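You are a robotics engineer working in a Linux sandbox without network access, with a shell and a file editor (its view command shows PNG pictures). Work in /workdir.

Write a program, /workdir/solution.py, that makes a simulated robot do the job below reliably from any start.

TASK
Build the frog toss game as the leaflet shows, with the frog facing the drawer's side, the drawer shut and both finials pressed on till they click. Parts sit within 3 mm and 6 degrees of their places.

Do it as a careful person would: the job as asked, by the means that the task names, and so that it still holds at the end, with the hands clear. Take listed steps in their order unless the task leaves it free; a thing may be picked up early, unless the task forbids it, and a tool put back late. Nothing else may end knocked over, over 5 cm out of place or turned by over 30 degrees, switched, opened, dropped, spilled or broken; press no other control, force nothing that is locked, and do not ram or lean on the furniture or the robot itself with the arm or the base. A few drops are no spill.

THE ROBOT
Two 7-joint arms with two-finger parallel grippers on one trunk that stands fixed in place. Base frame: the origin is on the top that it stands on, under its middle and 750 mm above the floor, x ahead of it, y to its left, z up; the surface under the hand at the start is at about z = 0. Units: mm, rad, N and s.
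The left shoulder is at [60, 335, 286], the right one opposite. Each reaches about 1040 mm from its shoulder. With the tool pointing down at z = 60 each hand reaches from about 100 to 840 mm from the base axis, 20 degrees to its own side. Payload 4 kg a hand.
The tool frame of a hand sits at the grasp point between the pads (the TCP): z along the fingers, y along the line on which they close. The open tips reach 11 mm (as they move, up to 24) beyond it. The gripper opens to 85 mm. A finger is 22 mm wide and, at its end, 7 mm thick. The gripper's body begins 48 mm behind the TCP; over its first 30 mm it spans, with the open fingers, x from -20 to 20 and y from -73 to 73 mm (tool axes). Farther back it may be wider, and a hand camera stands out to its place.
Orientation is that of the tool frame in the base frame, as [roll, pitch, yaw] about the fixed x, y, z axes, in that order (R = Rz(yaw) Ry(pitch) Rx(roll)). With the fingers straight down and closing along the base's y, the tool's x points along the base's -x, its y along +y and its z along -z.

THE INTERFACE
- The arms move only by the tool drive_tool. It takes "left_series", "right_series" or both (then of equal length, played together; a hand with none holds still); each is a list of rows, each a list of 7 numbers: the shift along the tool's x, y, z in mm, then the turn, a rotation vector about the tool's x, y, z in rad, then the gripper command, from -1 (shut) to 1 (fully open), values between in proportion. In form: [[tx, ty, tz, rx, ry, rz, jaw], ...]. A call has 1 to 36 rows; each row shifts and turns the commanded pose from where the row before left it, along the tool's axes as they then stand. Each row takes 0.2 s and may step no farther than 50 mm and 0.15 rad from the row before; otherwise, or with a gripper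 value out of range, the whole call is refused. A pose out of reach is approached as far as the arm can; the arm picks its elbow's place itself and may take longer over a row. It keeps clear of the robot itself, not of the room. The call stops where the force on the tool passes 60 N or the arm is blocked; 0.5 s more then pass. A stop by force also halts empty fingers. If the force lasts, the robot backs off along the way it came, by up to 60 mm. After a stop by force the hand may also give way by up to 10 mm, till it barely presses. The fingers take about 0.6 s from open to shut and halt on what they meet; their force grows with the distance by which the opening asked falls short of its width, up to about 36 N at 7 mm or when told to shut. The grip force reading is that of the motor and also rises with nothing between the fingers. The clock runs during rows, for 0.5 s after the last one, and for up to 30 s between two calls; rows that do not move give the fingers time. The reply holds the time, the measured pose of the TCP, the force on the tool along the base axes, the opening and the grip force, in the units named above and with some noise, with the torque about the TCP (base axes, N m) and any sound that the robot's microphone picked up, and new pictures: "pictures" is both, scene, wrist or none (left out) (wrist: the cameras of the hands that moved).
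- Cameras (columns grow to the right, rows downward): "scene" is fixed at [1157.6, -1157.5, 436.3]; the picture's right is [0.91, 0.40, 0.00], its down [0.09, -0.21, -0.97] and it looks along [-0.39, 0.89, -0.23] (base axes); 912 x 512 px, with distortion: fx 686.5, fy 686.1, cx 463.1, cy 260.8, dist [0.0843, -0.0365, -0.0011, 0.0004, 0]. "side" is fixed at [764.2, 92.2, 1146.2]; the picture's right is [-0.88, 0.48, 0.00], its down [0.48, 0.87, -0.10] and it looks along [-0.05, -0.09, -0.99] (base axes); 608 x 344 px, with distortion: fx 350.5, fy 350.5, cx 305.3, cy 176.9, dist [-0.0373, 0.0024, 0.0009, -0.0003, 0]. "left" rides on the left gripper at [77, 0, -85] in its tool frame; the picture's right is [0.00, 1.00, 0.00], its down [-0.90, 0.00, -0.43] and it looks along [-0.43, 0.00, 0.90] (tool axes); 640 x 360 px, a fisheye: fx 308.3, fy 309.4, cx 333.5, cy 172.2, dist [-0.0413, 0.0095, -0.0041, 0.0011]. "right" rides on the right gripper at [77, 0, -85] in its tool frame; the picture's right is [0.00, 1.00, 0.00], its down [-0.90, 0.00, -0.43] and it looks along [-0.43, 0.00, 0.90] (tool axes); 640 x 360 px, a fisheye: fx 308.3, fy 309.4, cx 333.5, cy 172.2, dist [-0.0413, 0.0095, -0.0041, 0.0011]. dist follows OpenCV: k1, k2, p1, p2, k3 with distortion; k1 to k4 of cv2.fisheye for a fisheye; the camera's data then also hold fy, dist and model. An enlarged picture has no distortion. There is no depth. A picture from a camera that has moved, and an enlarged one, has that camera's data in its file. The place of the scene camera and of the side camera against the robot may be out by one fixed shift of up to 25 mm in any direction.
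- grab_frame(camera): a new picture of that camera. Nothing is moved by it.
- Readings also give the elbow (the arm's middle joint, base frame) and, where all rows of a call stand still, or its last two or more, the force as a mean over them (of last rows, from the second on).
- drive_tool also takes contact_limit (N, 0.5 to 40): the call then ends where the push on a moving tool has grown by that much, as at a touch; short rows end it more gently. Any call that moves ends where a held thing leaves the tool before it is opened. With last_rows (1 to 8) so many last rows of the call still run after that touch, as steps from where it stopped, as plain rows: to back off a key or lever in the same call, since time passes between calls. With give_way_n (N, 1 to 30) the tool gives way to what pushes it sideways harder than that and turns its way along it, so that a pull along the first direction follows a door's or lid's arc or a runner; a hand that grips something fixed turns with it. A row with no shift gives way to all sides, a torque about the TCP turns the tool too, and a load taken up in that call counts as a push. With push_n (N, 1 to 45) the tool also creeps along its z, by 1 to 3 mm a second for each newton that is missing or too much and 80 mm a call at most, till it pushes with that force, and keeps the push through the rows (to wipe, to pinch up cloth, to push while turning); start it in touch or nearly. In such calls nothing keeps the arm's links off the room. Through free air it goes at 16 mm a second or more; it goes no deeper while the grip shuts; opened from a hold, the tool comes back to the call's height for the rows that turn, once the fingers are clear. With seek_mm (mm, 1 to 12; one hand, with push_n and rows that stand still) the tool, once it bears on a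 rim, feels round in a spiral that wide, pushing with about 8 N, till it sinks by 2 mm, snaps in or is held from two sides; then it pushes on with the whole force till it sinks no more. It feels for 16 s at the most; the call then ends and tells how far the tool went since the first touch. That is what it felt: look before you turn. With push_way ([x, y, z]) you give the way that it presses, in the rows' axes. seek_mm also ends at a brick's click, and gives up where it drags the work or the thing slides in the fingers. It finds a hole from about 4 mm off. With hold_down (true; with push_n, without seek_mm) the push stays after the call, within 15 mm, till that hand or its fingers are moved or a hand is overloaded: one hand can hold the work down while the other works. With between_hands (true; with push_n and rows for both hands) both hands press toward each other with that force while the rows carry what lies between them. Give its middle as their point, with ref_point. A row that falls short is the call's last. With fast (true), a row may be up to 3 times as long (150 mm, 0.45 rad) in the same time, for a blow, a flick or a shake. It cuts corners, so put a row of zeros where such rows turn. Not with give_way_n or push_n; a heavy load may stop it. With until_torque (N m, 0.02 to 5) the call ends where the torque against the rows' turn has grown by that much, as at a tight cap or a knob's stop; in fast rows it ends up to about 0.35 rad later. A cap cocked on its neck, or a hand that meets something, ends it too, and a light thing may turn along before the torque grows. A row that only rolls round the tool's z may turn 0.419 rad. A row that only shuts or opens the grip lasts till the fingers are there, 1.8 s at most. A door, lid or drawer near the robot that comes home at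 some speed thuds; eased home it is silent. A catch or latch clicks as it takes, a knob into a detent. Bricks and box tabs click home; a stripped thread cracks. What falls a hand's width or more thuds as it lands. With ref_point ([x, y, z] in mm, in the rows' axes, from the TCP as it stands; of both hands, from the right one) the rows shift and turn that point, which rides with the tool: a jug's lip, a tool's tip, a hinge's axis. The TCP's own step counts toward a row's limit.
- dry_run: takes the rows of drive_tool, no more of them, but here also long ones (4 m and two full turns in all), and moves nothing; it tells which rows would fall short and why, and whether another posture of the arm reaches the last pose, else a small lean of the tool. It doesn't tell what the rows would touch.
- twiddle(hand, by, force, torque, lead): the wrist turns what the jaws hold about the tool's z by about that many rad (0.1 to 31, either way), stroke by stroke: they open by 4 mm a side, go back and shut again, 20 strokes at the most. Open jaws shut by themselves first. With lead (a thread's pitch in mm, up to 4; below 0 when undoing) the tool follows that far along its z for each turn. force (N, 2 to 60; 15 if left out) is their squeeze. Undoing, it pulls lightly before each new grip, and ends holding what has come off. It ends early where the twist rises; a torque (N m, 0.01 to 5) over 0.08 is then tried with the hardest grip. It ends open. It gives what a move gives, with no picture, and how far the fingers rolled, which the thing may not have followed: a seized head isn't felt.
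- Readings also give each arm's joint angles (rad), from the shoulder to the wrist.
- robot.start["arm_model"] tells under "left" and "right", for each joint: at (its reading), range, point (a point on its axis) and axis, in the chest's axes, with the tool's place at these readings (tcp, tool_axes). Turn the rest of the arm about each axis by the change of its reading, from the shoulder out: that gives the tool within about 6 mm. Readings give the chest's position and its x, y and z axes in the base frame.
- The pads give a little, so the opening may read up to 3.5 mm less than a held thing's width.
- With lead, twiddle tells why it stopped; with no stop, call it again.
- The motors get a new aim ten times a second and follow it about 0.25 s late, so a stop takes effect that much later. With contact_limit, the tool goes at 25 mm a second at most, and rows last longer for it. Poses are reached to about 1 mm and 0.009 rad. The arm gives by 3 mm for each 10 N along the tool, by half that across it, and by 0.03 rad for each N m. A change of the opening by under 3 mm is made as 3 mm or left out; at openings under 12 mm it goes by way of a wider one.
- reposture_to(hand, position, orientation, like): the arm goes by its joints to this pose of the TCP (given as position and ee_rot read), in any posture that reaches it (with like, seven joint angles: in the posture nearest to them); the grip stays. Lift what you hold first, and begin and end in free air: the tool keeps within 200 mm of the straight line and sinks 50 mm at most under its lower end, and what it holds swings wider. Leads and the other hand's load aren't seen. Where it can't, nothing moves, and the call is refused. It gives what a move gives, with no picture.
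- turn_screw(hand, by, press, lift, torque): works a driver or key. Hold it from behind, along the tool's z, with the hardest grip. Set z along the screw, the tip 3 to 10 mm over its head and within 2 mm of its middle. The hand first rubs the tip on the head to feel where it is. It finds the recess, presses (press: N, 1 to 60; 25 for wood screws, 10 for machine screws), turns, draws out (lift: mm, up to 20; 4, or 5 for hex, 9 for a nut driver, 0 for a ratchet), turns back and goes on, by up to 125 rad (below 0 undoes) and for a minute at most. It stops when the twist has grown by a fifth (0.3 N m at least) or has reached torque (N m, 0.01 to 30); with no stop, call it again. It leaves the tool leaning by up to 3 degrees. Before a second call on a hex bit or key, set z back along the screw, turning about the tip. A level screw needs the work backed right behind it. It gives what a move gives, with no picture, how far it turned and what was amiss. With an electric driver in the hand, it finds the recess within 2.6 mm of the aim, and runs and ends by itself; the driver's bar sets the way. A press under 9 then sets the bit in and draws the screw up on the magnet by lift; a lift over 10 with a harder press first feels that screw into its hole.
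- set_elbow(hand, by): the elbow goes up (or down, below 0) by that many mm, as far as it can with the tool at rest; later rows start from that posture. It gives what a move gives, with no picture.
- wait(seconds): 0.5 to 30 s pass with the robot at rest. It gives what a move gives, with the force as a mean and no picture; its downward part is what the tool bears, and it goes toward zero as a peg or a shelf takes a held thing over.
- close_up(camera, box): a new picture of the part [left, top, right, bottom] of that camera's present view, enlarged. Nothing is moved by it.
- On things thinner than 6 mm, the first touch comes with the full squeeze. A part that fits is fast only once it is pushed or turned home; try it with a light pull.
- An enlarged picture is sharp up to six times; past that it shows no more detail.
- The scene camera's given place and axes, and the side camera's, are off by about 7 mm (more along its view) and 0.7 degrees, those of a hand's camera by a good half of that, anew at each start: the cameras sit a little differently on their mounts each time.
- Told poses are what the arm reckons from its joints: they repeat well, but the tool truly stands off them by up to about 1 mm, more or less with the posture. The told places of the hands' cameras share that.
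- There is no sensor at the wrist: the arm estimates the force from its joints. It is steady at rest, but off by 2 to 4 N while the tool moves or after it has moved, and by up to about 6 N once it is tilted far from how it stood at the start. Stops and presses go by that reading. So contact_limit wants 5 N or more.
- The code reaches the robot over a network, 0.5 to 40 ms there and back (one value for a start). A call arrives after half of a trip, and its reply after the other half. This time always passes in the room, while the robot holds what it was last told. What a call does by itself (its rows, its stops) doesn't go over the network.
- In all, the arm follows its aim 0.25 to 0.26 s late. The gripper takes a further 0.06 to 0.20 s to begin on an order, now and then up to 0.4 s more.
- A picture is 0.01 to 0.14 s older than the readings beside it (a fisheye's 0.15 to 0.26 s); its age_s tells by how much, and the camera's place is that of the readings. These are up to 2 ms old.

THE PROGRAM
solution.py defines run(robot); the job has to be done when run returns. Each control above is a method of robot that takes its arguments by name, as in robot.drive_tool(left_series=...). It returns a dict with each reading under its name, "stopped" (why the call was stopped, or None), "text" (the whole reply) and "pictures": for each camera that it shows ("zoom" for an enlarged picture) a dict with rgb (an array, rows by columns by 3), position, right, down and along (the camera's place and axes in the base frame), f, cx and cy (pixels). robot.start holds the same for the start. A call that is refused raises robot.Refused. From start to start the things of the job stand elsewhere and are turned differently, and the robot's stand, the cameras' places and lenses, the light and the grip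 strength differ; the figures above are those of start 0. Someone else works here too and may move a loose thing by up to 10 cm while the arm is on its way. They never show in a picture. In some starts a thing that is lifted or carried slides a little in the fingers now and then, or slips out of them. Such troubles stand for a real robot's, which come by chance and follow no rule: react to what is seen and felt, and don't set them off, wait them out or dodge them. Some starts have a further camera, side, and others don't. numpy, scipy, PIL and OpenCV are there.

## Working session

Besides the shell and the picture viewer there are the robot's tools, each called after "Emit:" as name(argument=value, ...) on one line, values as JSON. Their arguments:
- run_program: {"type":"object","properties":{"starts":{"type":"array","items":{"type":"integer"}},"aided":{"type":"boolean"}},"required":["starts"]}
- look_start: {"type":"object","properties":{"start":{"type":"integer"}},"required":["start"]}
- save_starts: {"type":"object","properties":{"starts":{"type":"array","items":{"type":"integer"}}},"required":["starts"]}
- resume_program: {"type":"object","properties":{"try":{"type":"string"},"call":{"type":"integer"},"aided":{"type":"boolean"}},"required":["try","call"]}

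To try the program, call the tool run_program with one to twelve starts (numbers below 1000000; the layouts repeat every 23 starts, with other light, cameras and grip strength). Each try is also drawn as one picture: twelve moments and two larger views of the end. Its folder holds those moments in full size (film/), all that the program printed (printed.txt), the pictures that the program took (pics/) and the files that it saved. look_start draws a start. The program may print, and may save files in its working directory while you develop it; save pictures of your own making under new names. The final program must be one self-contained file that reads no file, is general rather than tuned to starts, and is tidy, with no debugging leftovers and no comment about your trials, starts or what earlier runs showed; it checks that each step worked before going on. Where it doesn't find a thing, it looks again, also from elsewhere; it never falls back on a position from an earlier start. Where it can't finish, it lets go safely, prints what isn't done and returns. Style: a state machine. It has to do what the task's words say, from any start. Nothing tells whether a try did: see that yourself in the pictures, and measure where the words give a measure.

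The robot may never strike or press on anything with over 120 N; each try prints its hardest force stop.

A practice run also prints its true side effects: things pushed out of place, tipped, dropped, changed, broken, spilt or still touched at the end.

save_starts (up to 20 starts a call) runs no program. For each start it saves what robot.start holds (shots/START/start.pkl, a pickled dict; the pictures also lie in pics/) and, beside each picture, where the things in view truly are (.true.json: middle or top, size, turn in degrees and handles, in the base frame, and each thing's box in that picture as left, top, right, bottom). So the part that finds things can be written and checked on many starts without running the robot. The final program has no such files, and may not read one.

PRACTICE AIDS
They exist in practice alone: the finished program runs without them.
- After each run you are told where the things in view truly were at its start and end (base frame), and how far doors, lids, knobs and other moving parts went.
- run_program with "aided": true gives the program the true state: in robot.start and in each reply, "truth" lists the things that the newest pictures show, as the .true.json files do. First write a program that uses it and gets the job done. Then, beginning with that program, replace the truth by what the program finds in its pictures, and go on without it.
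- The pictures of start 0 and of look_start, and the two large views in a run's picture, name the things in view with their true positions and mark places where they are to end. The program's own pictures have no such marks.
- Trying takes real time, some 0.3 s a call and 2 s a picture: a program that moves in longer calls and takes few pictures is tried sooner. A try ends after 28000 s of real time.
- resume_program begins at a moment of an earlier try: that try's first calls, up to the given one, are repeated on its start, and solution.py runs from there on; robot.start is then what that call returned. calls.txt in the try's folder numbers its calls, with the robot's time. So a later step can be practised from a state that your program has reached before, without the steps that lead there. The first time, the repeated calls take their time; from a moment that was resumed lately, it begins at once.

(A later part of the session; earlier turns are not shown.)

```bash
cd /workdir; ls; wc -l src/*.py; ls runs | tail -30
```

```text
__pycache__
alltruth.txt
dev
pics
runs
shots
solution.py
src
start0
view
    12 src/00_head.py
   212 src/10_geometry.py
   196 src/20_shapes.py
   261 src/30_vision.py
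   278 src/35_finding.py
   242 src/40_robot.py
   134 src/50_space.py
   297 src/60_grasps.py
   303 src/70_scene.py
   491 src/80_builder.py
  2426 total
016_start6
017_start15
017_start17
017_start18
017_start19
017_start20
017_start3
017_start8
017_start9
018_start1
018_start2
019_start2
020_start2
021_start2
022_start0
022_start1
022_start3
022_start4
023_start10
023_start11
023_start12
023_start13
023_start14
023_start16
023_start21
023_start22
023_start23
023_start27
023_start28
023_start7
```

```bash
cd /workdir; cat src/00_head.py src/10_geometry.py src/20_shapes.py
```

```text
"""Builds the frog toss game with two arms and their hand cameras."""

import functools
import itertools

import cv2
import numpy as np
from scipy import ndimage
from scipy.spatial import ConvexHull
from scipy.spatial.transform import Rotation

GREEN, BROWN, BRASS, WOOD, RED, WHITE, BLUE, WALNUT, DARK, UNKNOWN = range(10)


# --------------------------------------------------------------------------------------
# Geometry: poses are 4 x 4 matrices, shapes are unions of convex solids
# --------------------------------------------------------------------------------------

EX, EY, EZ = np.eye(3)


def unit(v):
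    v = np.asarray(v, float)
    return v / (np.linalg.norm(v, axis=-1, keepdims=True) + 1e-12)


def pose(R=None, p=(0, 0, 0)):
    T = np.eye(4)
    if R is not None:
        T[:3, :3] = R
    T[:3, 3] = p
    return T


def shift(x=0.0, y=0.0, z=0.0):
    return pose(None, (x, y, z))


def rotation(vector):
    return cv2.Rodrigues(np.asarray(vector, float))[0]


def turn(axis, degrees):
    return pose(rotation(unit(axis) * np.radians(degrees)))


def rotvec(R):
    return Rotation.from_matrix(R[:3, :3]).as_rotvec()


def inv(T):
    return pose(T[:3, :3].T, -T[:3, :3].T @ T[:3, 3])


def apply(T, points):
    return np.asarray(points, float) @ T[:3, :3].T + T[:3, 3]


def moved(T, vector):
    """The pose T, shifted along the base's axes."""
    return pose(T[:3, :3], T[:3, 3] + vector)


def heading(T):
    return np.degrees(np.arctan2(T[1, 0], T[0, 0]))


def angle(a, b):
    return np.degrees(np.arccos(np.clip(unit(a) @ unit(b), -1, 1)))


def apart(A, B):
    """Distance in mm and angle in degrees between two poses."""
    return np.linalg.norm(A[:3, 3] - B[:3, 3]), np.degrees(np.linalg.norm(rotvec(A[:3, :3].T @ B[:3, :3])))


def between(A, B, share):
    R = A[:3, :3] @ rotation(rotvec(A[:3, :3].T @ B[:3, :3]) * share)
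    return pose(R, A[:3, 3] + (B[:3, 3] - A[:3, 3]) * share)


def aligning(a, b):
    """The smallest rotation that takes direction a to direction b."""
    axis = np.cross(unit(a), unit(b))
    if np.linalg.norm(axis) < 1e-6:
        axis = np.cross(a, EX if abs(unit(a)[0]) < 0.9 else EY)
    return turn(axis, angle(a, b))


class Solid:
    """The convex hull of some points, painted in one colour."""

    def __init__(self, points, colour, smooth=False):
        self.points, self.colour = np.asarray(points, float), colour
        hull = ConvexHull(self.points)
        alike = np.abs(hull.equations[:, None] - hull.equations[None]).max(-1) < 1e-5
        first, face = np.unique(alike.argmax(1), return_inverse=True)
        self.normals, self.offsets = hull.equations[first, :3], -hull.equations[first, 3]
        edges = [(*np.delete(corners, k), face[i], face[j])
                 for i, corners in enumerate(hull.simplices)
                 for k, j in enumerate(hull.neighbors[i]) if i < j and face[i] != face[j]]
        self.edges = np.array(edges)
        bend = (self.normals[self.edges[:, 2]] * self.normals[self.edges[:, 3]]).sum(1)
        self.sharp = bend < (0.55 if smooth else 0.85)
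        self.low, self.high = self.points.min(0), self.points.max(0)
        self.middle = (self.low + self.high) / 2
        self.radius = np.linalg.norm(self.points - self.middle, axis=1).max()


def corners(x, y, z):
    """Corners of a box; a single number stands for the range from minus to plus that number."""
    spans = [(-s, s) if np.isscalar(s) else s for s in (x, y, z)]
    return np.array(list(itertools.product(*spans)), float)


def box(x, y, z, colour, at=np.eye(4)):
    return Solid(apply(at, corners(x, y, z)), colour)


def peg(x, y, bottom, top, chamfer, colour, at=np.eye(4)):
    """A box that tapers at its lower end."""
    inset, rise = chamfer
    tip = corners(x - inset, y - inset, (bottom, bottom))[::2]
    return Solid(apply(at, np.vstack([corners(x, y, (bottom + rise, top)), tip])), colour)


def lathe(profile, colour, at=np.eye(4), sides=24):
    """A solid of revolution about z; the profile lists (radius, height)."""
    a = np.arange(sides) * 2 * np.pi / sides
    rings = [np.c_[r * np.cos(a), r * np.sin(a), np.full(sides, z)] for r, z in profile]
    return Solid(apply(at, np.vstack(rings)), colour, smooth=True)


def ellipsoid(radii, colour, at=np.eye(4), count=70):
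    k = np.arange(count) + 0.5
    z, a = 1 - 2 * k / count, k * np.pi * (3 - 5 ** 0.5)
    sphere = np.c_[np.sqrt(1 - z * z) * np.cos(a), np.sqrt(1 - z * z) * np.sin(a), z]
    return Solid(apply(at, sphere * radii * (1 + 2 / count)), colour, smooth=True)


class Shape:
    """A union of solids, with points along its edges for matching it to pictures."""

    def __init__(self, solids, spacing=1.2):
        self.solids = solids
        self.vertices = np.vstack([s.points for s in solids])
        self.low, self.high = self.vertices.min(0), self.vertices.max(0)
        self.middle = (self.low + self.high) / 2
        self.radius = np.linalg.norm(self.vertices - self.middle, axis=1).max()
        self.middles = np.array([s.middle for s in solids])
        self.radii = np.array([s.radius for s in solids])
        starts = np.cumsum([0] + [len(s.points) for s in solids])
        ends = np.vstack([s.edges[:, :2] + k for s, k in zip(solids, starts)])
        faces = np.vstack([s.normals[s.edges[:, 2:]] for s in solids])
        sharp = np.concatenate([s.sharp for s in solids])
        length = np.linalg.norm(self.vertices[ends[:, 1]] - self.vertices[ends[:, 0]], axis=1)
        count = np.maximum(np.rint(length / spacing), np.where(sharp & (length > 5), 3, 1)).astype(int)
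        edge = np.repeat(np.arange(len(ends)), count)
        self.share = np.concatenate([(np.arange(n) + 0.5) / n for n in count])[:, None]
        self.ends, self.faces, self.sharp = ends[edge], faces[edge], sharp[edge]
        a, b = self.vertices[self.ends[:, 0]], self.vertices[self.ends[:, 1]]
        self.marks, self.tangents = a + (b - a) * self.share, unit(b - a)

    def clearance(self, points, reach=25.0):
        """Distance of points from the shape (a lower bound, negative inside), up to reach."""
        result = np.full(len(points), float(reach))
        low, high = points.min(0) - reach, points.max(0) + reach
        for s in self.solids:
            if (s.low > high).any() or (s.high < low).any():
                continue
            near = np.flatnonzero(((points > s.low - reach) & (points < s.high + reach)).all(1))
            if len(near):
                result[near] = np.minimum(result[near], (points[near] @ s.normals.T - s.offsets).max(1))
        return result

    def grid(self, spacing, margin=0.0):
        axes = [np.linspace(a - margin, b + margin, max(2, int((b - a + 2 * margin) / spacing) + 1))
                for a, b in zip(self.low, self.high)]
        return np.stack(np.meshgrid(*axes, indexing="ij"), -1).reshape(-1, 3)


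class Body:
    """A shape at a pose."""

    def __init__(self, shape, T, name=""):
        self.shape, self.T, self.name = shape, T, name
        self.rests = []     # the ways up in which it has been put down

    @property
    def middle(self):
        return apply(self.T, self.shape.middle)

    @property
    def vertices(self):
        return apply(self.T, self.shape.vertices)


def cast(origin, rays, bodies):
    """First hits of unit rays: distance, body number (-1 for none), colour and surface normal."""
    count = len(rays)
    distance, which = np.full(count, 1e5), np.full(count, -1)
    colour, normal = np.full(count, UNKNOWN), np.zeros((count, 3))
    for number, body in enumerate(bodies):
        shape, R = body.shape, body.T[:3, :3]
        to = body.middle - origin
        index = np.flatnonzero(to @ to - np.maximum(rays @ to, 0) ** 2 < shape.radius ** 2)
        if not len(index):
            continue
        start, local = (origin - body.T[:3, 3]) @ R, rays[index] @ R
        to = shape.middles - start
        passes = (to * to).sum(1)[:, None] - np.maximum(to @ local.T, 0) ** 2 < shape.radii[:, None] ** 2
        for k in np.flatnonzero(passes.any(1)):
            solid, near = shape.solids[k], np.flatnonzero(passes[k])
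            slope = local[near] @ solid.normals.T
            slope[slope == 0] = 1e-12
            t = (solid.offsets - solid.normals @ start) / slope
            entering = np.where(slope < 0, t, -np.inf)
            face = entering.argmax(1)
            enter = entering[np.arange(len(near)), face]
            hit = (enter > 0) & (enter < np.where(slope > 0, t, np.inf).min(1)) & (enter < distance[index[near]])
            rays_hit = index[near[hit]]
            distance[rays_hit], which[rays_hit], colour[rays_hit] = enter[hit], number, solid.colour
            normal[rays_hit] = solid.normals[face[hit]] @ R.T
    return distance, which, colour, normal


# --------------------------------------------------------------------------------------
# The kit. In the cabinet's frame the drawer's side is -y; a part's z points up when it is built in.
# --------------------------------------------------------------------------------------

DECK = 69.0           # height of the cabinet's top
SILL = 10.0           # height of the floor that the drawer runs on
TRAY = 8.0            # thickness of the two trays
DRAWER_LEFT_OUT = 60.0    # the hand sets the drawer in this far from home, then pushes it shut
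SIDES = (-1, 1)


def span(side, a, b):
    return sorted((side * a, side * b))


def mouth(x, y, half_x, half_y, z):
    """The dark patch that a square hole makes in a top face."""
    return box(half_x, half_y, (z - 0.3, z + 0.02), DARK, shift(x, y))


def cabinet_shape():
    solids = [box(130, 95, (53, DECK), BLUE), box(130, 95, (3, SILL), WALNUT), box(130, (85, 95), (3, 53), WALNUT),
              mouth(0, 36, 12.4, 8.4, DECK), mouth(0, -40, 13.4, 14.4, DECK)]
    for s in SIDES:
        solids += [box(span(s, 101, 130), 95, (3, 53), WALNUT), box(span(s, 15, 20), (-48, -32), (DECK, 85.5), BRASS)]
        solids += [lathe([(12.5, DECK - 0.3), (12.5, DECK + 0.02)], DARK, shift(s * x, y), 20)
                   for x, y in ((64, -36), (68, 36))]
        for t in SIDES:
            solids += [mouth(116 * s, 81 * t, 6.4, 6.4, DECK), mouth(64 * s + 21 * t, -36, 3.4, 4.4, DECK),
                       box(span(s, 15, 20), span(t, 3.1, 8), (85, 96), BRASS, shift(0, -40))]
    return Shape(solids, 2.0)


def drawer_shape():
    """Origin: at the bottom of the front panel's inner face."""
    back = np.vstack([corners(100, (146, 148), (0, 40)), corners(97, (152, 152), (1.5, 38))[[0, 1, 4, 5]]])
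    knob = shift(0, -8, 22) @ turn(EX, 90)
    solids = [box(105, (-8, 0), (0, 44), RED), box(100, (0, 148), (0, 4), WOOD), Solid(back, WOOD),
              lathe([(4.5, 0), (4.5, 13)], BRASS, knob, 12),
              lathe([(8.5, 12), (9.7, 13.5), (9.7, 21.5), (8, 23)], BRASS, knob, 16)]
    for s in SIDES:
        solids += [box(span(s, 95.3, 100), (0, 146), (0, 40), WOOD), box(span(s, 31.2, 35), (0, 146), (0, 35), WOOD)]
    return Shape(solids, 2.5)


def frog_shape():
    """Origin: at the middle of the plate's underside; the frog faces -y."""
    solids = [box(23, 26, (0, 3), BRASS), peg(12, 8, -10, 0, (1.5, 2.5), BRASS)]
    for radii, y, z, pitch, colour in (((17.8, 22.6, 14.8), 3.1, 18.3, -25, BRASS), ((16.8, 17.3, 4.6), -14.5, 24.4, 8, BRASS),
                                       ((16.7, 17.5, 5.8), -11.1, 37.2, -38, BRASS), ((11.2, 8.7, 7), -14, 30.5, 0, DARK)):
        solids.append(ellipsoid(radii, colour, shift(0, y, z) @ turn(EX, pitch), 90))
    for radii, x, y, z in (((6.9, 13, 9), 16.1, 9.6, 10), ((3.8, 4.2, 9), 14.1, -14, 12.2),
                           ((5.6, 7, 1.9), 15, -18, 4.4), ((4.5, 4.5, 4.5), 10.2, -8, 43.1)):
        solids += [ellipsoid(radii, BRASS, shift(s * x, y, z), 40) for s in SIDES]
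    return Shape(solids, 1.5)


def wheel_shape():
    """Origin: at the middle of the axle, which runs along x."""
    axle = lathe([(1.5, -26), (2.5, -25), (2.5, 25), (1.5, 26)], DARK, turn(EY, 90), 12)
    return Shape([axle, box(13.5, 16, 1.3, BRASS), box(13.5, 1.3, 16, BRASS)], 1.0)


def bridge_shape():
    """Origin: midway between the soles of its legs."""
    solids = []
    for k in range(8):
        ring = [(r * np.cos(a), 12 + r * np.sin(a)) for r in (18.4, 25.5) for a in (k * np.pi / 8, (k + 1) * np.pi / 8)]
        solids.append(Solid([(x, y, z) for x, z in ring for y in (-6, 6)], BRASS))
    for s in SIDES:
        solids += [box(span(s, 18.4, 25.5), 6, (0, 12), BRASS), peg(3, 4, -9, 0, (0.8, 1.5), BRASS, shift(21 * s))]
    return Shape(solids, 1.0)


def post_shape(height, pin):
    """Origin: at the middle of its shoulder; its grooves open toward +x and +y."""
    z = (0, height)
    solids = [box((-11, 5), (-11, 5), z, RED), box(11, (-11, -3.5), z, RED), box((-11, -3.5), 11, z, RED),
              box((3.5, 11), (3.5, 11), z, RED), peg(6, 6, -15, 0, (1.4, 2.5), WOOD)]
    if pin:
        solids.append(lathe([(3, height), (3, height + 7), (2, height + 8)], WOOD, sides=14))
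    return Shape(solids, 1.2)


def board_shape(length, height, other_height):
    """Origin: at the middle of its lower edge; its height at the -x end comes first."""
    half = length / 2
    outline = ((-half, 3), (half, 3), (-half, height), (half, other_height))
    points = [(x, y, z) for x, z in outline for y in (-3, 3)]
    return Shape([Solid(np.vstack([points, corners(half - 1.5, 1.5, (0, 0))[::2]]), WHITE)], 2.0)


def finial_shape():
    """Origin: at the mouth of its bore."""
    return Shape([lathe([(10.6, 0), (10.6, 8), (9.6, 9)], BRASS), lathe([(3.2, -0.02), (3.2, 0.3)], DARK, sides=12),
                  lathe([(10.4, 8), (12, 13), (11.1, 18), (7.5, 22), (3.5, 24)], BRASS)], 1.0)


def brass_tray_shape():
    """Origin: on the table under the paddle wheel's cradle."""
    solids = [box((-160, 100), (-115, 205), (0, TRAY), BROWN), box(17.8, 14.5, (TRAY, 20.5), WOOD, shift(50, -65))]
    solids += [lathe([(2.6, TRAY), (2.6, 14), (1.6, 15)], WOOD, shift(x), 10) for x in (-80, -135)]
    for x in (-14, -56, -94, -136):
        solids += [box(8.9, 9.9, (TRAY, 20), WOOD, shift(x, -65)), mouth(x, -65, 3.8, 4.8, 20)]
    for s in SIDES:
        solids.append(box(span(s, 14.8, 24.5), 9.4, (TRAY, 27.8), WOOD))
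        solids += [box(span(s, 14.8, 24.5), span(t, 3.2, 9.4), (27, 31.5), WOOD) for t in SIDES]
    return Shape(solids, 2.0)


def wood_tray_shape():
    """Origin: on the table under the third of the posts' sockets."""
    solids = [box((-225, 95), (-35, 220), (0, TRAY), BROWN)]
    for x in (-125, -65, 0, 65):
        solids += [box(11.9, 11.9, (TRAY, 25), WOOD, shift(x)), mouth(x, 0, 6.8, 6.8, 25)]
    for k, x in enumerate((10, 10, -25, -25)):
        solids += [box(50, span(s, 3.5, 10.4), (TRAY, 19), WOOD, shift(x, 69 + 42 * k)) for s in SIDES]
    return Shape(solids, 2.0)


def leaflet_shape():
    """Origin: at the middle of its front edge; it leans back toward +y."""
    sheet = [(x, y + k, z) for x in (-210.5, 210.5) for y, z in ((0, 3.5), (150, 266)) for k in (0, 3)]
    prop = [(x, y, z) for x in (-120, 120) for y, z in ((4, 3), (152, 264), (190, 3))]
    return Shape([box(210.5, (0, 193), (0, 3.5), WHITE), Solid(sheet, UNKNOWN), Solid(prop, WHITE)], 5.0)


SHAPES = {"cabinet": cabinet_shape(), "drawer": drawer_shape(), "frog": frog_shape(), "wheel": wheel_shape(),
          "bridge": bridge_shape(), "tall post": post_shape(110, True), "short post": post_shape(45, False),
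          "back board": board_shape(221, 106, 106), "front rail": board_shape(221, 30, 30),
          "side fence": board_shape(151, 100, 40), "finial": finial_shape(),
          "brass tray": brass_tray_shape(), "wood tray": wood_tray_shape(), "leaflet": leaflet_shape()}

# The parts, the largest of each colour first: colour, number, and the turns that leave the shape as it is
NO_TURN, HALF_TURN = [np.eye(4)], [np.eye(4), turn(EZ, 180)]
KINDS = {"drawer": (WOOD, 1, NO_TURN), "back board": (WHITE, 1, NO_TURN), "side fence": (WHITE, 2, NO_TURN),
         "front rail": (WHITE, 1, HALF_TURN), "tall post": (RED, 2, NO_TURN), "short post": (RED, 2, NO_TURN),
         "frog": (BRASS, 1, NO_TURN),
         "wheel": (BRASS, 1, [A @ turn(EX, a) for A in HALF_TURN for a in (0, 90, 180, 270)]),
         "bridge": (BRASS, 2, HALF_TURN), "finial": (BRASS, 2, [turn(EZ, a) for a in range(0, 360, 15)])}

# What the trays' holders are made for, in the trays' frames
HOLDERS = {"brass tray": [("wheel", shift(0, 0, 30.3) @ turn(EX, 15)), ("frog", shift(50, -65, 20.5))]
           + [("bridge", shift(x, -65, 20)) for x in (-35, -115)] + [("finial", shift(x, 0, TRAY)) for x in (-80, -135)],
           "wood tray": [("tall post", shift(x, 0, 25) @ turn(EZ, 90)) for x in (0, 65)]
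           + [("short post", shift(x, 0, 25) @ turn(EZ, 90)) for x in (-125, -65)]
           + [("side fence", shift(10, y, TRAY)) for y in (69, 111)]
           + [("front rail", shift(-25, 153, TRAY)), ("back board", shift(-25, 195, TRAY) @ turn(EZ, 180))]}
SMALL_PARTS = ("short post", "frog", "bridge", "finial")

# How far a part may move once it is built in (mm, degrees), where that is more than a little
PLAY = {"wheel": ((0.8, 0.3, 0.3), (20, 0.4, 0.4)), "drawer": ((0.5, 3, 0.3), 0.4), "finial": ((0.4, 0.4, 1), (1, 1, 0.01)),
        "tall post": (0.3, (0.3, 0.3, 2)), "short post": (0.3, (0.3, 0.3, 2))}


class Step:
    """One part's place on the cabinet (or on the part of an earlier step), how far the hand puts it in, and which way."""

    def __init__(self, name, place, stroke, way=-EZ, base=None):
        self.name, self.place, self.stroke, self.way, self.base = name, place, stroke, way, base
        self.part, self.done, self.clicked, self.setbacks, self.regrasps = None, False, False, 0, 0

    def takes(self, part, goal):
        """Whether the part is at its goal, but for the push that a drawer or a finial still needs."""
        offset = apply(inv(goal), part.T[:3, 3])
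        outward = -offset @ self.way
        offset += self.way * np.clip(outward, *{"drawer": (-60, 25), "finial": (0, 5)}.get(self.name, (0, 0)))
        if KINDS[self.name][0] == WHITE:     # the grooves hide a board's ends, and hold it lengthwise
            offset[0] -= np.clip(offset[0], -5, 5)
        degrees = misfit(self.name, part.T, goal)[1]
        if self.name in ("wheel", "finial"):
            axis = 0 if self.name == "wheel" else 2
            degrees = min(angle(part.T[:3, axis], s * goal[:3, axis]) for s in (SIDES if axis == 0 else (1,)))
        return np.linalg.norm(offset) < 2.6 and degrees < (9 if self.name == "finial" else 5)


def leaflet_steps():
    steps = [Step("drawer", shift(0, -95, SILL), 152 - DRAWER_LEFT_OUT, EY), Step("frog", shift(0, 36, DECK), 10),
             Step("wheel", shift(0, -40, 88), 11)]
    steps += [Step("bridge", shift(64 * s, -36, DECK), 9) for s in SIDES]
    steps += [Step(name, shift(x, y, DECK) @ turn(EZ, degrees), 15) for name, x, y, degrees in (
        ("tall post", -116, 81, -90), ("tall post", 116, 81, 180), ("short post", -116, -81, 0), ("short post", 116, -81, 90))]
    steps += [Step("back board", shift(0, 81, DECK), 110), Step("front rail", shift(0, -81, DECK), 45)]
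    steps += [Step("side fence", shift(116 * s, 0, DECK) @ turn(EZ, -90), 110) for s in SIDES]
    return steps + [Step("finial", shift(z=110), 8, base=step) for step in steps if step.name == "tall post"]


def leading_corners(name):
    """Points just outside the end of a part that goes in first."""
    shape = SHAPES[name]
    if name == "drawer":
        return corners(100, (152, 152), (10, 40))
    lowest = shape.vertices[shape.vertices[:, 2] < shape.low[2] + 3]
    return corners(*np.abs(lowest[:, :2]).max(0), (shape.low[2], shape.low[2] + 10))
```

```bash
cd /workdir; cat src/70_scene.py
```

```text
# --------------------------------------------------------------------------------------
# The scene: what is known of the things, and the moving and looking that keep it up to date
# --------------------------------------------------------------------------------------

# Places of the left hand (x, y, z, heading); the right hand's are their mirror images
READY, PARKED = (420, 300, 390, 25), (450, 480, 340, 140)
SURVEY = ((340, 450, 385, 35), (590, 450, 360, 35), (540, 190, 365, 90), (560, 220, 365, 165), (430, 430, 385, 250))


class Setback(Exception):
    """Something didn't go as planned."""


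def overhead(side, x, y, z, degrees):
    return moved(turn(EZ, degrees * side) @ DOWN, (x, y * side, z))


def novelty(views, point):
    """Rates lines of sight by how much they differ from those of earlier views."""
    earlier = np.array([unit(point - view.T[:3, 3]) for view in views]).reshape(-1, 3)
    return lambda sights: np.degrees(np.arccos((sights @ earlier.T).max(1, initial=0.57).clip(max=1))) / 7


class Scene:
    """The two arms and the things on the table."""

    def __init__(self, robot):
        self.robot, self.arms = robot, [Arm(robot, "left", 1), Arm(robot, "right", -1)]
        self.table = self.cabinet = None
        self.fixtures, self.loose, self.lumps = [], [], []
        self.built = {}     # the parts that are built in, each with a joint for its pose in the cabinet's frame

    @property
    def things(self):
        return ([self.cabinet] if self.cabinet else []) + list(self.built) + self.fixtures + self.loose

    @property
    def obstacles(self):
        return self.things + [lump.body for lump in self.lumps]

    @property
    def scenery(self):
        return ([self.table] if self.table else []) + self.things

    def missing(self, name):
        return KINDS[name][1] - sum(part.name == name for part in self.things)

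    def build_in(self, part, T):
        self.loose.remove(part)
        self.built[part] = Joint(inv(self.cabinet.T) @ T, *PLAY.get(part.name, (0.3, 0.4)))

    def take_out(self, part):
        del self.built[part]
        self.loose.append(part)

    def other(self, arm):
        return self.arms[arm is self.arms[0]]

    # ---- moving ----

    def space(self, arm, also=()):
        return Space(arm, self.other(arm), self.obstacles + list(also))

    def travel(self, arm, legs):
        if legs and not arm.follow([T for leg in legs for T in leg.steps()] + [legs[-1].B] * 2):
            raise Setback(f"the {arm.name} arm was stopped on its way: {arm.stopped}")
        arm.resettle()

    def go(self, arm, goal):
        """Takes a hand to a pose by a clear way; the other hand makes room if it has to."""
        self.untwist(arm)
        other = self.other(arm)
        crowded = np.linalg.norm(other.T[:2, 3] - goal[:2, 3]) < 260 and not other.load
        legs = None if crowded else self.space(arm).route(goal)
        for making_room in (other, arm, other):
            if legs is None:
                self.park(making_room)
                legs = self.space(arm).route(goal)
        if legs is None:
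            raise Setback(f"the {arm.name} hand has no clear way")
        self.travel(arm, legs)

    def park(self, arm):
        self.travel(arm, self.space(arm).route(overhead(arm.side, *PARKED)))

    def untwist(self, arm):
        """An arm whose shoulder has turned over goes up into free air and takes its usual posture."""
        if arm.joints[1] < -0.1:
            self.park(arm)
            if arm.T[2, 3] > PARKED[2] - 10:
                arm.reposture()

    def get_ready(self):
        """Takes both hands up over the table, with the elbows raised."""
        for arm in sorted(self.arms, key=lambda arm: -arm.T[2, 3]):
            ready = overhead(arm.side, *READY)
            if self.cabinet:
                self.go(arm, ready)
            else:
                self.travel(arm, [Leg(arm.aim, ready)])
            if arm.joints[1] < 0:
                arm.reposture()

    # ---- looking ----

    def view(self, arm, point=None, size=None, wobble=None):
        """A view from where the hand is: enlarged round a point, or all of it. None if the point is out of view."""
        picture = arm.zoom(point, size) if size else self.robot.grab_frame(camera=arm.name)["pictures"][arm.name]
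        return picture and arm.view(picture, wobble, [self.other(arm)])

    def find_vantage(self, arm, points, hidden_by, worth, distances, elevations, also=()):
        """The legs of a way to where the hand's camera sees the points well, or None."""
        self.untwist(arm)
        space = self.space(arm, also)
        poses, sights, seconds = space.vantages(points.mean(0), distances, elevations)
        costs, best, least, shares, failures = seconds - worth(sights), None, np.inf, {}, 0
        for k in np.argsort(costs)[:900]:
            if costs[k] >= least - 0.5 or failures > 8:
                break
            eye = tuple(np.rint((poses[k] @ arm.camera)[:3, 3]))
            if eye not in shares:
                shares[eye] = space.seen_share(poses[k], points, hidden_by)
            cost = costs[k] + 14 * max(0.9 - shares[eye], 0)
            if shares[eye] > 0.3 and cost < least - 0.5 and space.clear(poses[k], 25):
                legs = space.route(poses[k])
                failures += legs is None
                if legs is not None:
                    best, least = legs, cost
        return best

    def look_round(self, point, size, count, views=(), body=None, distances=(230, 290), elevations=(42, 55, 70), arms=None):
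        """Adds to some views of a point till there are so many, each from another side."""
        views, hidden_by = list(views), [b for b in self.obstacles if b is not body]
        for arm in arms or sorted(self.arms, key=lambda arm: (arm.load is not None, -arm.side * point[1])):
            if len(views) < count and np.linalg.norm(self.other(arm).T[:2, 3] - point[:2]) < 330:
                self.park(self.other(arm))
            while len(views) < count:
                legs = self.find_vantage(arm, point + corners(9, 9, 6), hidden_by, novelty(views, point), distances, elevations)
                self.travel(arm, legs)
                view = legs is not None and self.view(arm, point, size)
                if not view:
                    break
                views.append(view)
        return views

    def overview(self):
        """Views of the whole table, taken by both hands at once."""
        self.get_ready()
        views = []
        for stop in SURVEY:
            ways = [self.space(arm).leg(arm.aim, overhead(arm.side, *stop)).steps() for arm in self.arms]
            ways = [way + [way[-1]] * (max(map(len, ways)) + 3 - len(way)) for way in ways]
            reply = self.robot.drive_tool(pictures="wrist", **{f"{arm.name}_series": arm.rows(way)
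                                                               for arm, way in zip(self.arms, ways)})
            if not all([arm.arrived(reply, way) for arm, way in zip(self.arms, ways)]):
                raise Setback("an arm was stopped while it looked over the table")
            views += [arm.view(reply["pictures"][arm.name], None, [self.other(arm)]) for arm in self.arms]
        return views

    def measure(self, views, reaches, targets=(), joints=(), spreads=((2, 2, 0.1), (0.01, 0.01, 1)), **options):
        """Fits the cabinet with all that is built in, and further targets. Gives each body's share of edges found."""
        base = Joint(self.cabinet.T, *spreads)
        targets = [*targets, (self.cabinet, [base])] + [(part, [base, seat]) for part, seat in self.built.items()]
        joints = [*joints, base, *self.built.values(), *{view.wobble: None for view in views}]
        shares = fit(views, targets, joints, self.scenery, reaches, **options)
        return {body: share for (body, _), share in zip(targets, shares)}

    # ---- finding ----

    def survey(self):
        """Looks over the table and finds all that it can."""
        views = self.overview()
        self.lumps = []
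        self.locate_cabinet(views)
        if not self.table:
            self.table = find_table(top_view([Backdrop(view, [self.cabinet]) for view in views], GREEN, 0))
            self.locate_drawer(views)
            self.locate_fixtures(views)
            self.calibrate(views)
        self.confirm_parts(views)
        self.locate_drawer(views)
        self.find_parts(views, np.array([150, -750, 2]), np.array([950, 750, 75]))

    def locate_cabinet(self, views):
        if self.cabinet and self.measure(views, (8, 4, 2), spreads=FLAT)[self.cabinet] > 0.55:
            return
        cabinet, share = find_cabinet(views)
        log("cabinet", show(cabinet.T), round(share, 2))  # dev
        if share < 0.4:
            raise Setback("the cabinet wasn't found")
        self.cabinet = self.cabinet or cabinet
        self.cabinet.T = cabinet.T
        self.measure(views, (3, 2), spreads=FLAT)

    def locate_drawer(self, views):
        if self.missing("drawer"):
            drawer, share = find_drawer(views, [Backdrop(view, self.things) for view in views], self.scenery)
            log("drawer", show(drawer.T), round(share, 2))  # dev
            self.loose += [drawer] * (share > 0.5)

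    def locate_fixtures(self, views):
        """Finds the trays and the leaflet, and supposes the large parts in their holders."""
        backdrops = [Backdrop(view, self.things) for view in views]
        green = bare_table(backdrops, self.table)
        for name in HOLDERS:
            tray, share = find_tray(views, backdrops, name, green, self.scenery)
            log(name, show(tray.T), round(share, 2))  # dev
            self.fixtures.append(tray)
        backdrops = [Backdrop(view, self.things) for view in views]
        self.fixtures.append(find_leaflet(views, backdrops, bare_table(backdrops, self.table), self.scenery)[0])
        self.loose += [part for name in KINDS if name not in SMALL_PARTS for part in self.in_holders(name)]

    def in_holders(self, name):
        return [Body(SHAPES[name], tray.T @ T, name) for tray in self.fixtures
                for kind, T in HOLDERS.get(tray.name, ()) if kind == name]

    def calibrate(self, views):
        """Works out how the cameras sit on their mounts, from close views of the cabinet as well."""
        point = apply(self.cabinet.T, (0, 0, DECK))
        for arm in self.arms:
            views = views + self.look_round(point, 330, 2, (), self.cabinet, (330,), (50, 65), [arm])
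        trays = [(tray, [Joint(tray.T, *FLAT)]) for tray in self.fixtures if tray.name in HOLDERS]
        wood_tray, (joint,) = trays[-1]
        held = [(part, [joint, inv(wood_tray.T) @ part.T]) for part in self.loose if KINDS[part.name][0] in (RED, WHITE)]
        joints = [chain[0] for _, chain in trays] + [arm.mount for arm in self.arms]
        shares = self.measure(views, (3, 2), trays + held, joints, FLAT, most=100)
        log("calibrated", np.array(list(shares.values())), *[off(arm.mount) for arm in self.arms])  # dev

    def confirm_parts(self, views):
        """Forgets the loose parts that the views don't show where they are thought to be."""
        for part in [p for p in self.loose if all(p is not arm.load for arm in self.arms)]:
            others = [body for body in self.scenery if body is not part]
            found, share = settle(views, part.name, [part.T], (1.5, 2), others, (3, 2))
            log("confirm", part.name, np.array(apart(found.T, part.T)), round(share, 2))  # dev
            if share < 0.45:
                self.loose.remove(part)
            elif part.name not in SMALL_PARTS:
                part.T = found.T

    def wanted(self, colour):
        return [name for name, kind in KINDS.items() if kind[0] == colour and self.missing(name)]

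    def lumps_in(self, views, colours, low, high):
        backdrops = [Backdrop(view, self.scenery) for view in views]
        return [lump for colour in colours for lump in find_lumps(backdrops, colour, self.things, self.table, low, high)]

    def find_parts(self, views, low, high):
        """Finds the missing parts that lie within a box. What it can't make out stays an obstacle."""
        waiting = self.lumps_in(views, [colour for colour in (BRASS, RED) if self.wanted(colour)], low, high)
        self.lumps = [lump for lump in self.lumps if ((lump.middle < low) | (lump.middle > high)).any()] + waiting
        log("lumps", [(l.colour, l.middle.round(), len(l.points)) for l in waiting])  # dev
        for _ in range(16):
            waiting = [lump for lump in waiting if self.wanted(lump.colour)]
            if not waiting:
                break
            lump = max(waiting, key=lambda lump: (lump.colour, len(lump.points)))
            waiting.remove(lump)
            close = self.identify(lump, views)
            if close:
                rest = self.lumps_in(close + views, [lump.colour], lump.points.min(0) - 4, lump.points.max(0) + 5)
                self.lumps = [other for other in self.lumps if other is not lump] + rest
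                waiting += rest
        self.lumps = [lump for lump in self.lumps if self.wanted(lump.colour)]

    def identify(self, lump, wide):
        """Looks at a lump till it knows a part in it. Gives the close views if it does."""
        views = []
        for count in (3, 5):
            views = self.look_round(lump.middle, max(130, lump.size + 45), count, views, lump.body)
            hull = Hull(lump, views + wide, self.scenery)
            for name in self.wanted(lump.colour) if len(views) > 1 else ():
                guesses = hull.poses(name, 10) + [part.T for part in self.in_holders(name)
                                                  if np.linalg.norm(part.middle - lump.middle) < 25]
                part, share = recognise(views, name, guesses, self.scenery) if guesses else (None, 0)
                log("identify", lump.middle.round(), len(views), name, len(guesses), round(share, 2), part and show(part.T))  # dev
                if share > GOOD_FIT:
                    snap("found", views[:2], [part], self.scenery)  # dev
                    self.loose.append(part)
                    return views
            if not hull.filled.any():
                break
        return None

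    def search(self, point):
        """Looks for the missing parts round a point."""
        point = np.r_[point[:2], 30]
        views = self.look_round(point + 50 * EZ, None, 5, (), self.cabinet, (260, 330), (50, 62, 75))
        self.locate_drawer(views)
        self.find_parts(views, point - (170, 170, 28), point + (170, 170, 110))

    def look_again(self, part, guesses=()):
        """Looks where a part should be. Tells whether it is there; if not, it is forgotten."""
        views = self.look_round(part.middle, 2 * part.shape.radius + 70, 3, (), part)
        self.loose.remove(part)
        near = settle(views, part.name, [part.T], (6, 20), self.scenery, (9, 6))[0].T
        found, share = recognise(views, part.name, [near, part.T, *guesses], self.scenery)
        log("look again", part.name, round(share, 2), found and np.array(apart(found.T, part.T)))  # dev
        if share > (GOOD_FIT if part.name in SMALL_PARTS else 0.55):
            part.T = found.T
            self.loose.append(part)
        return part in self.loose
```

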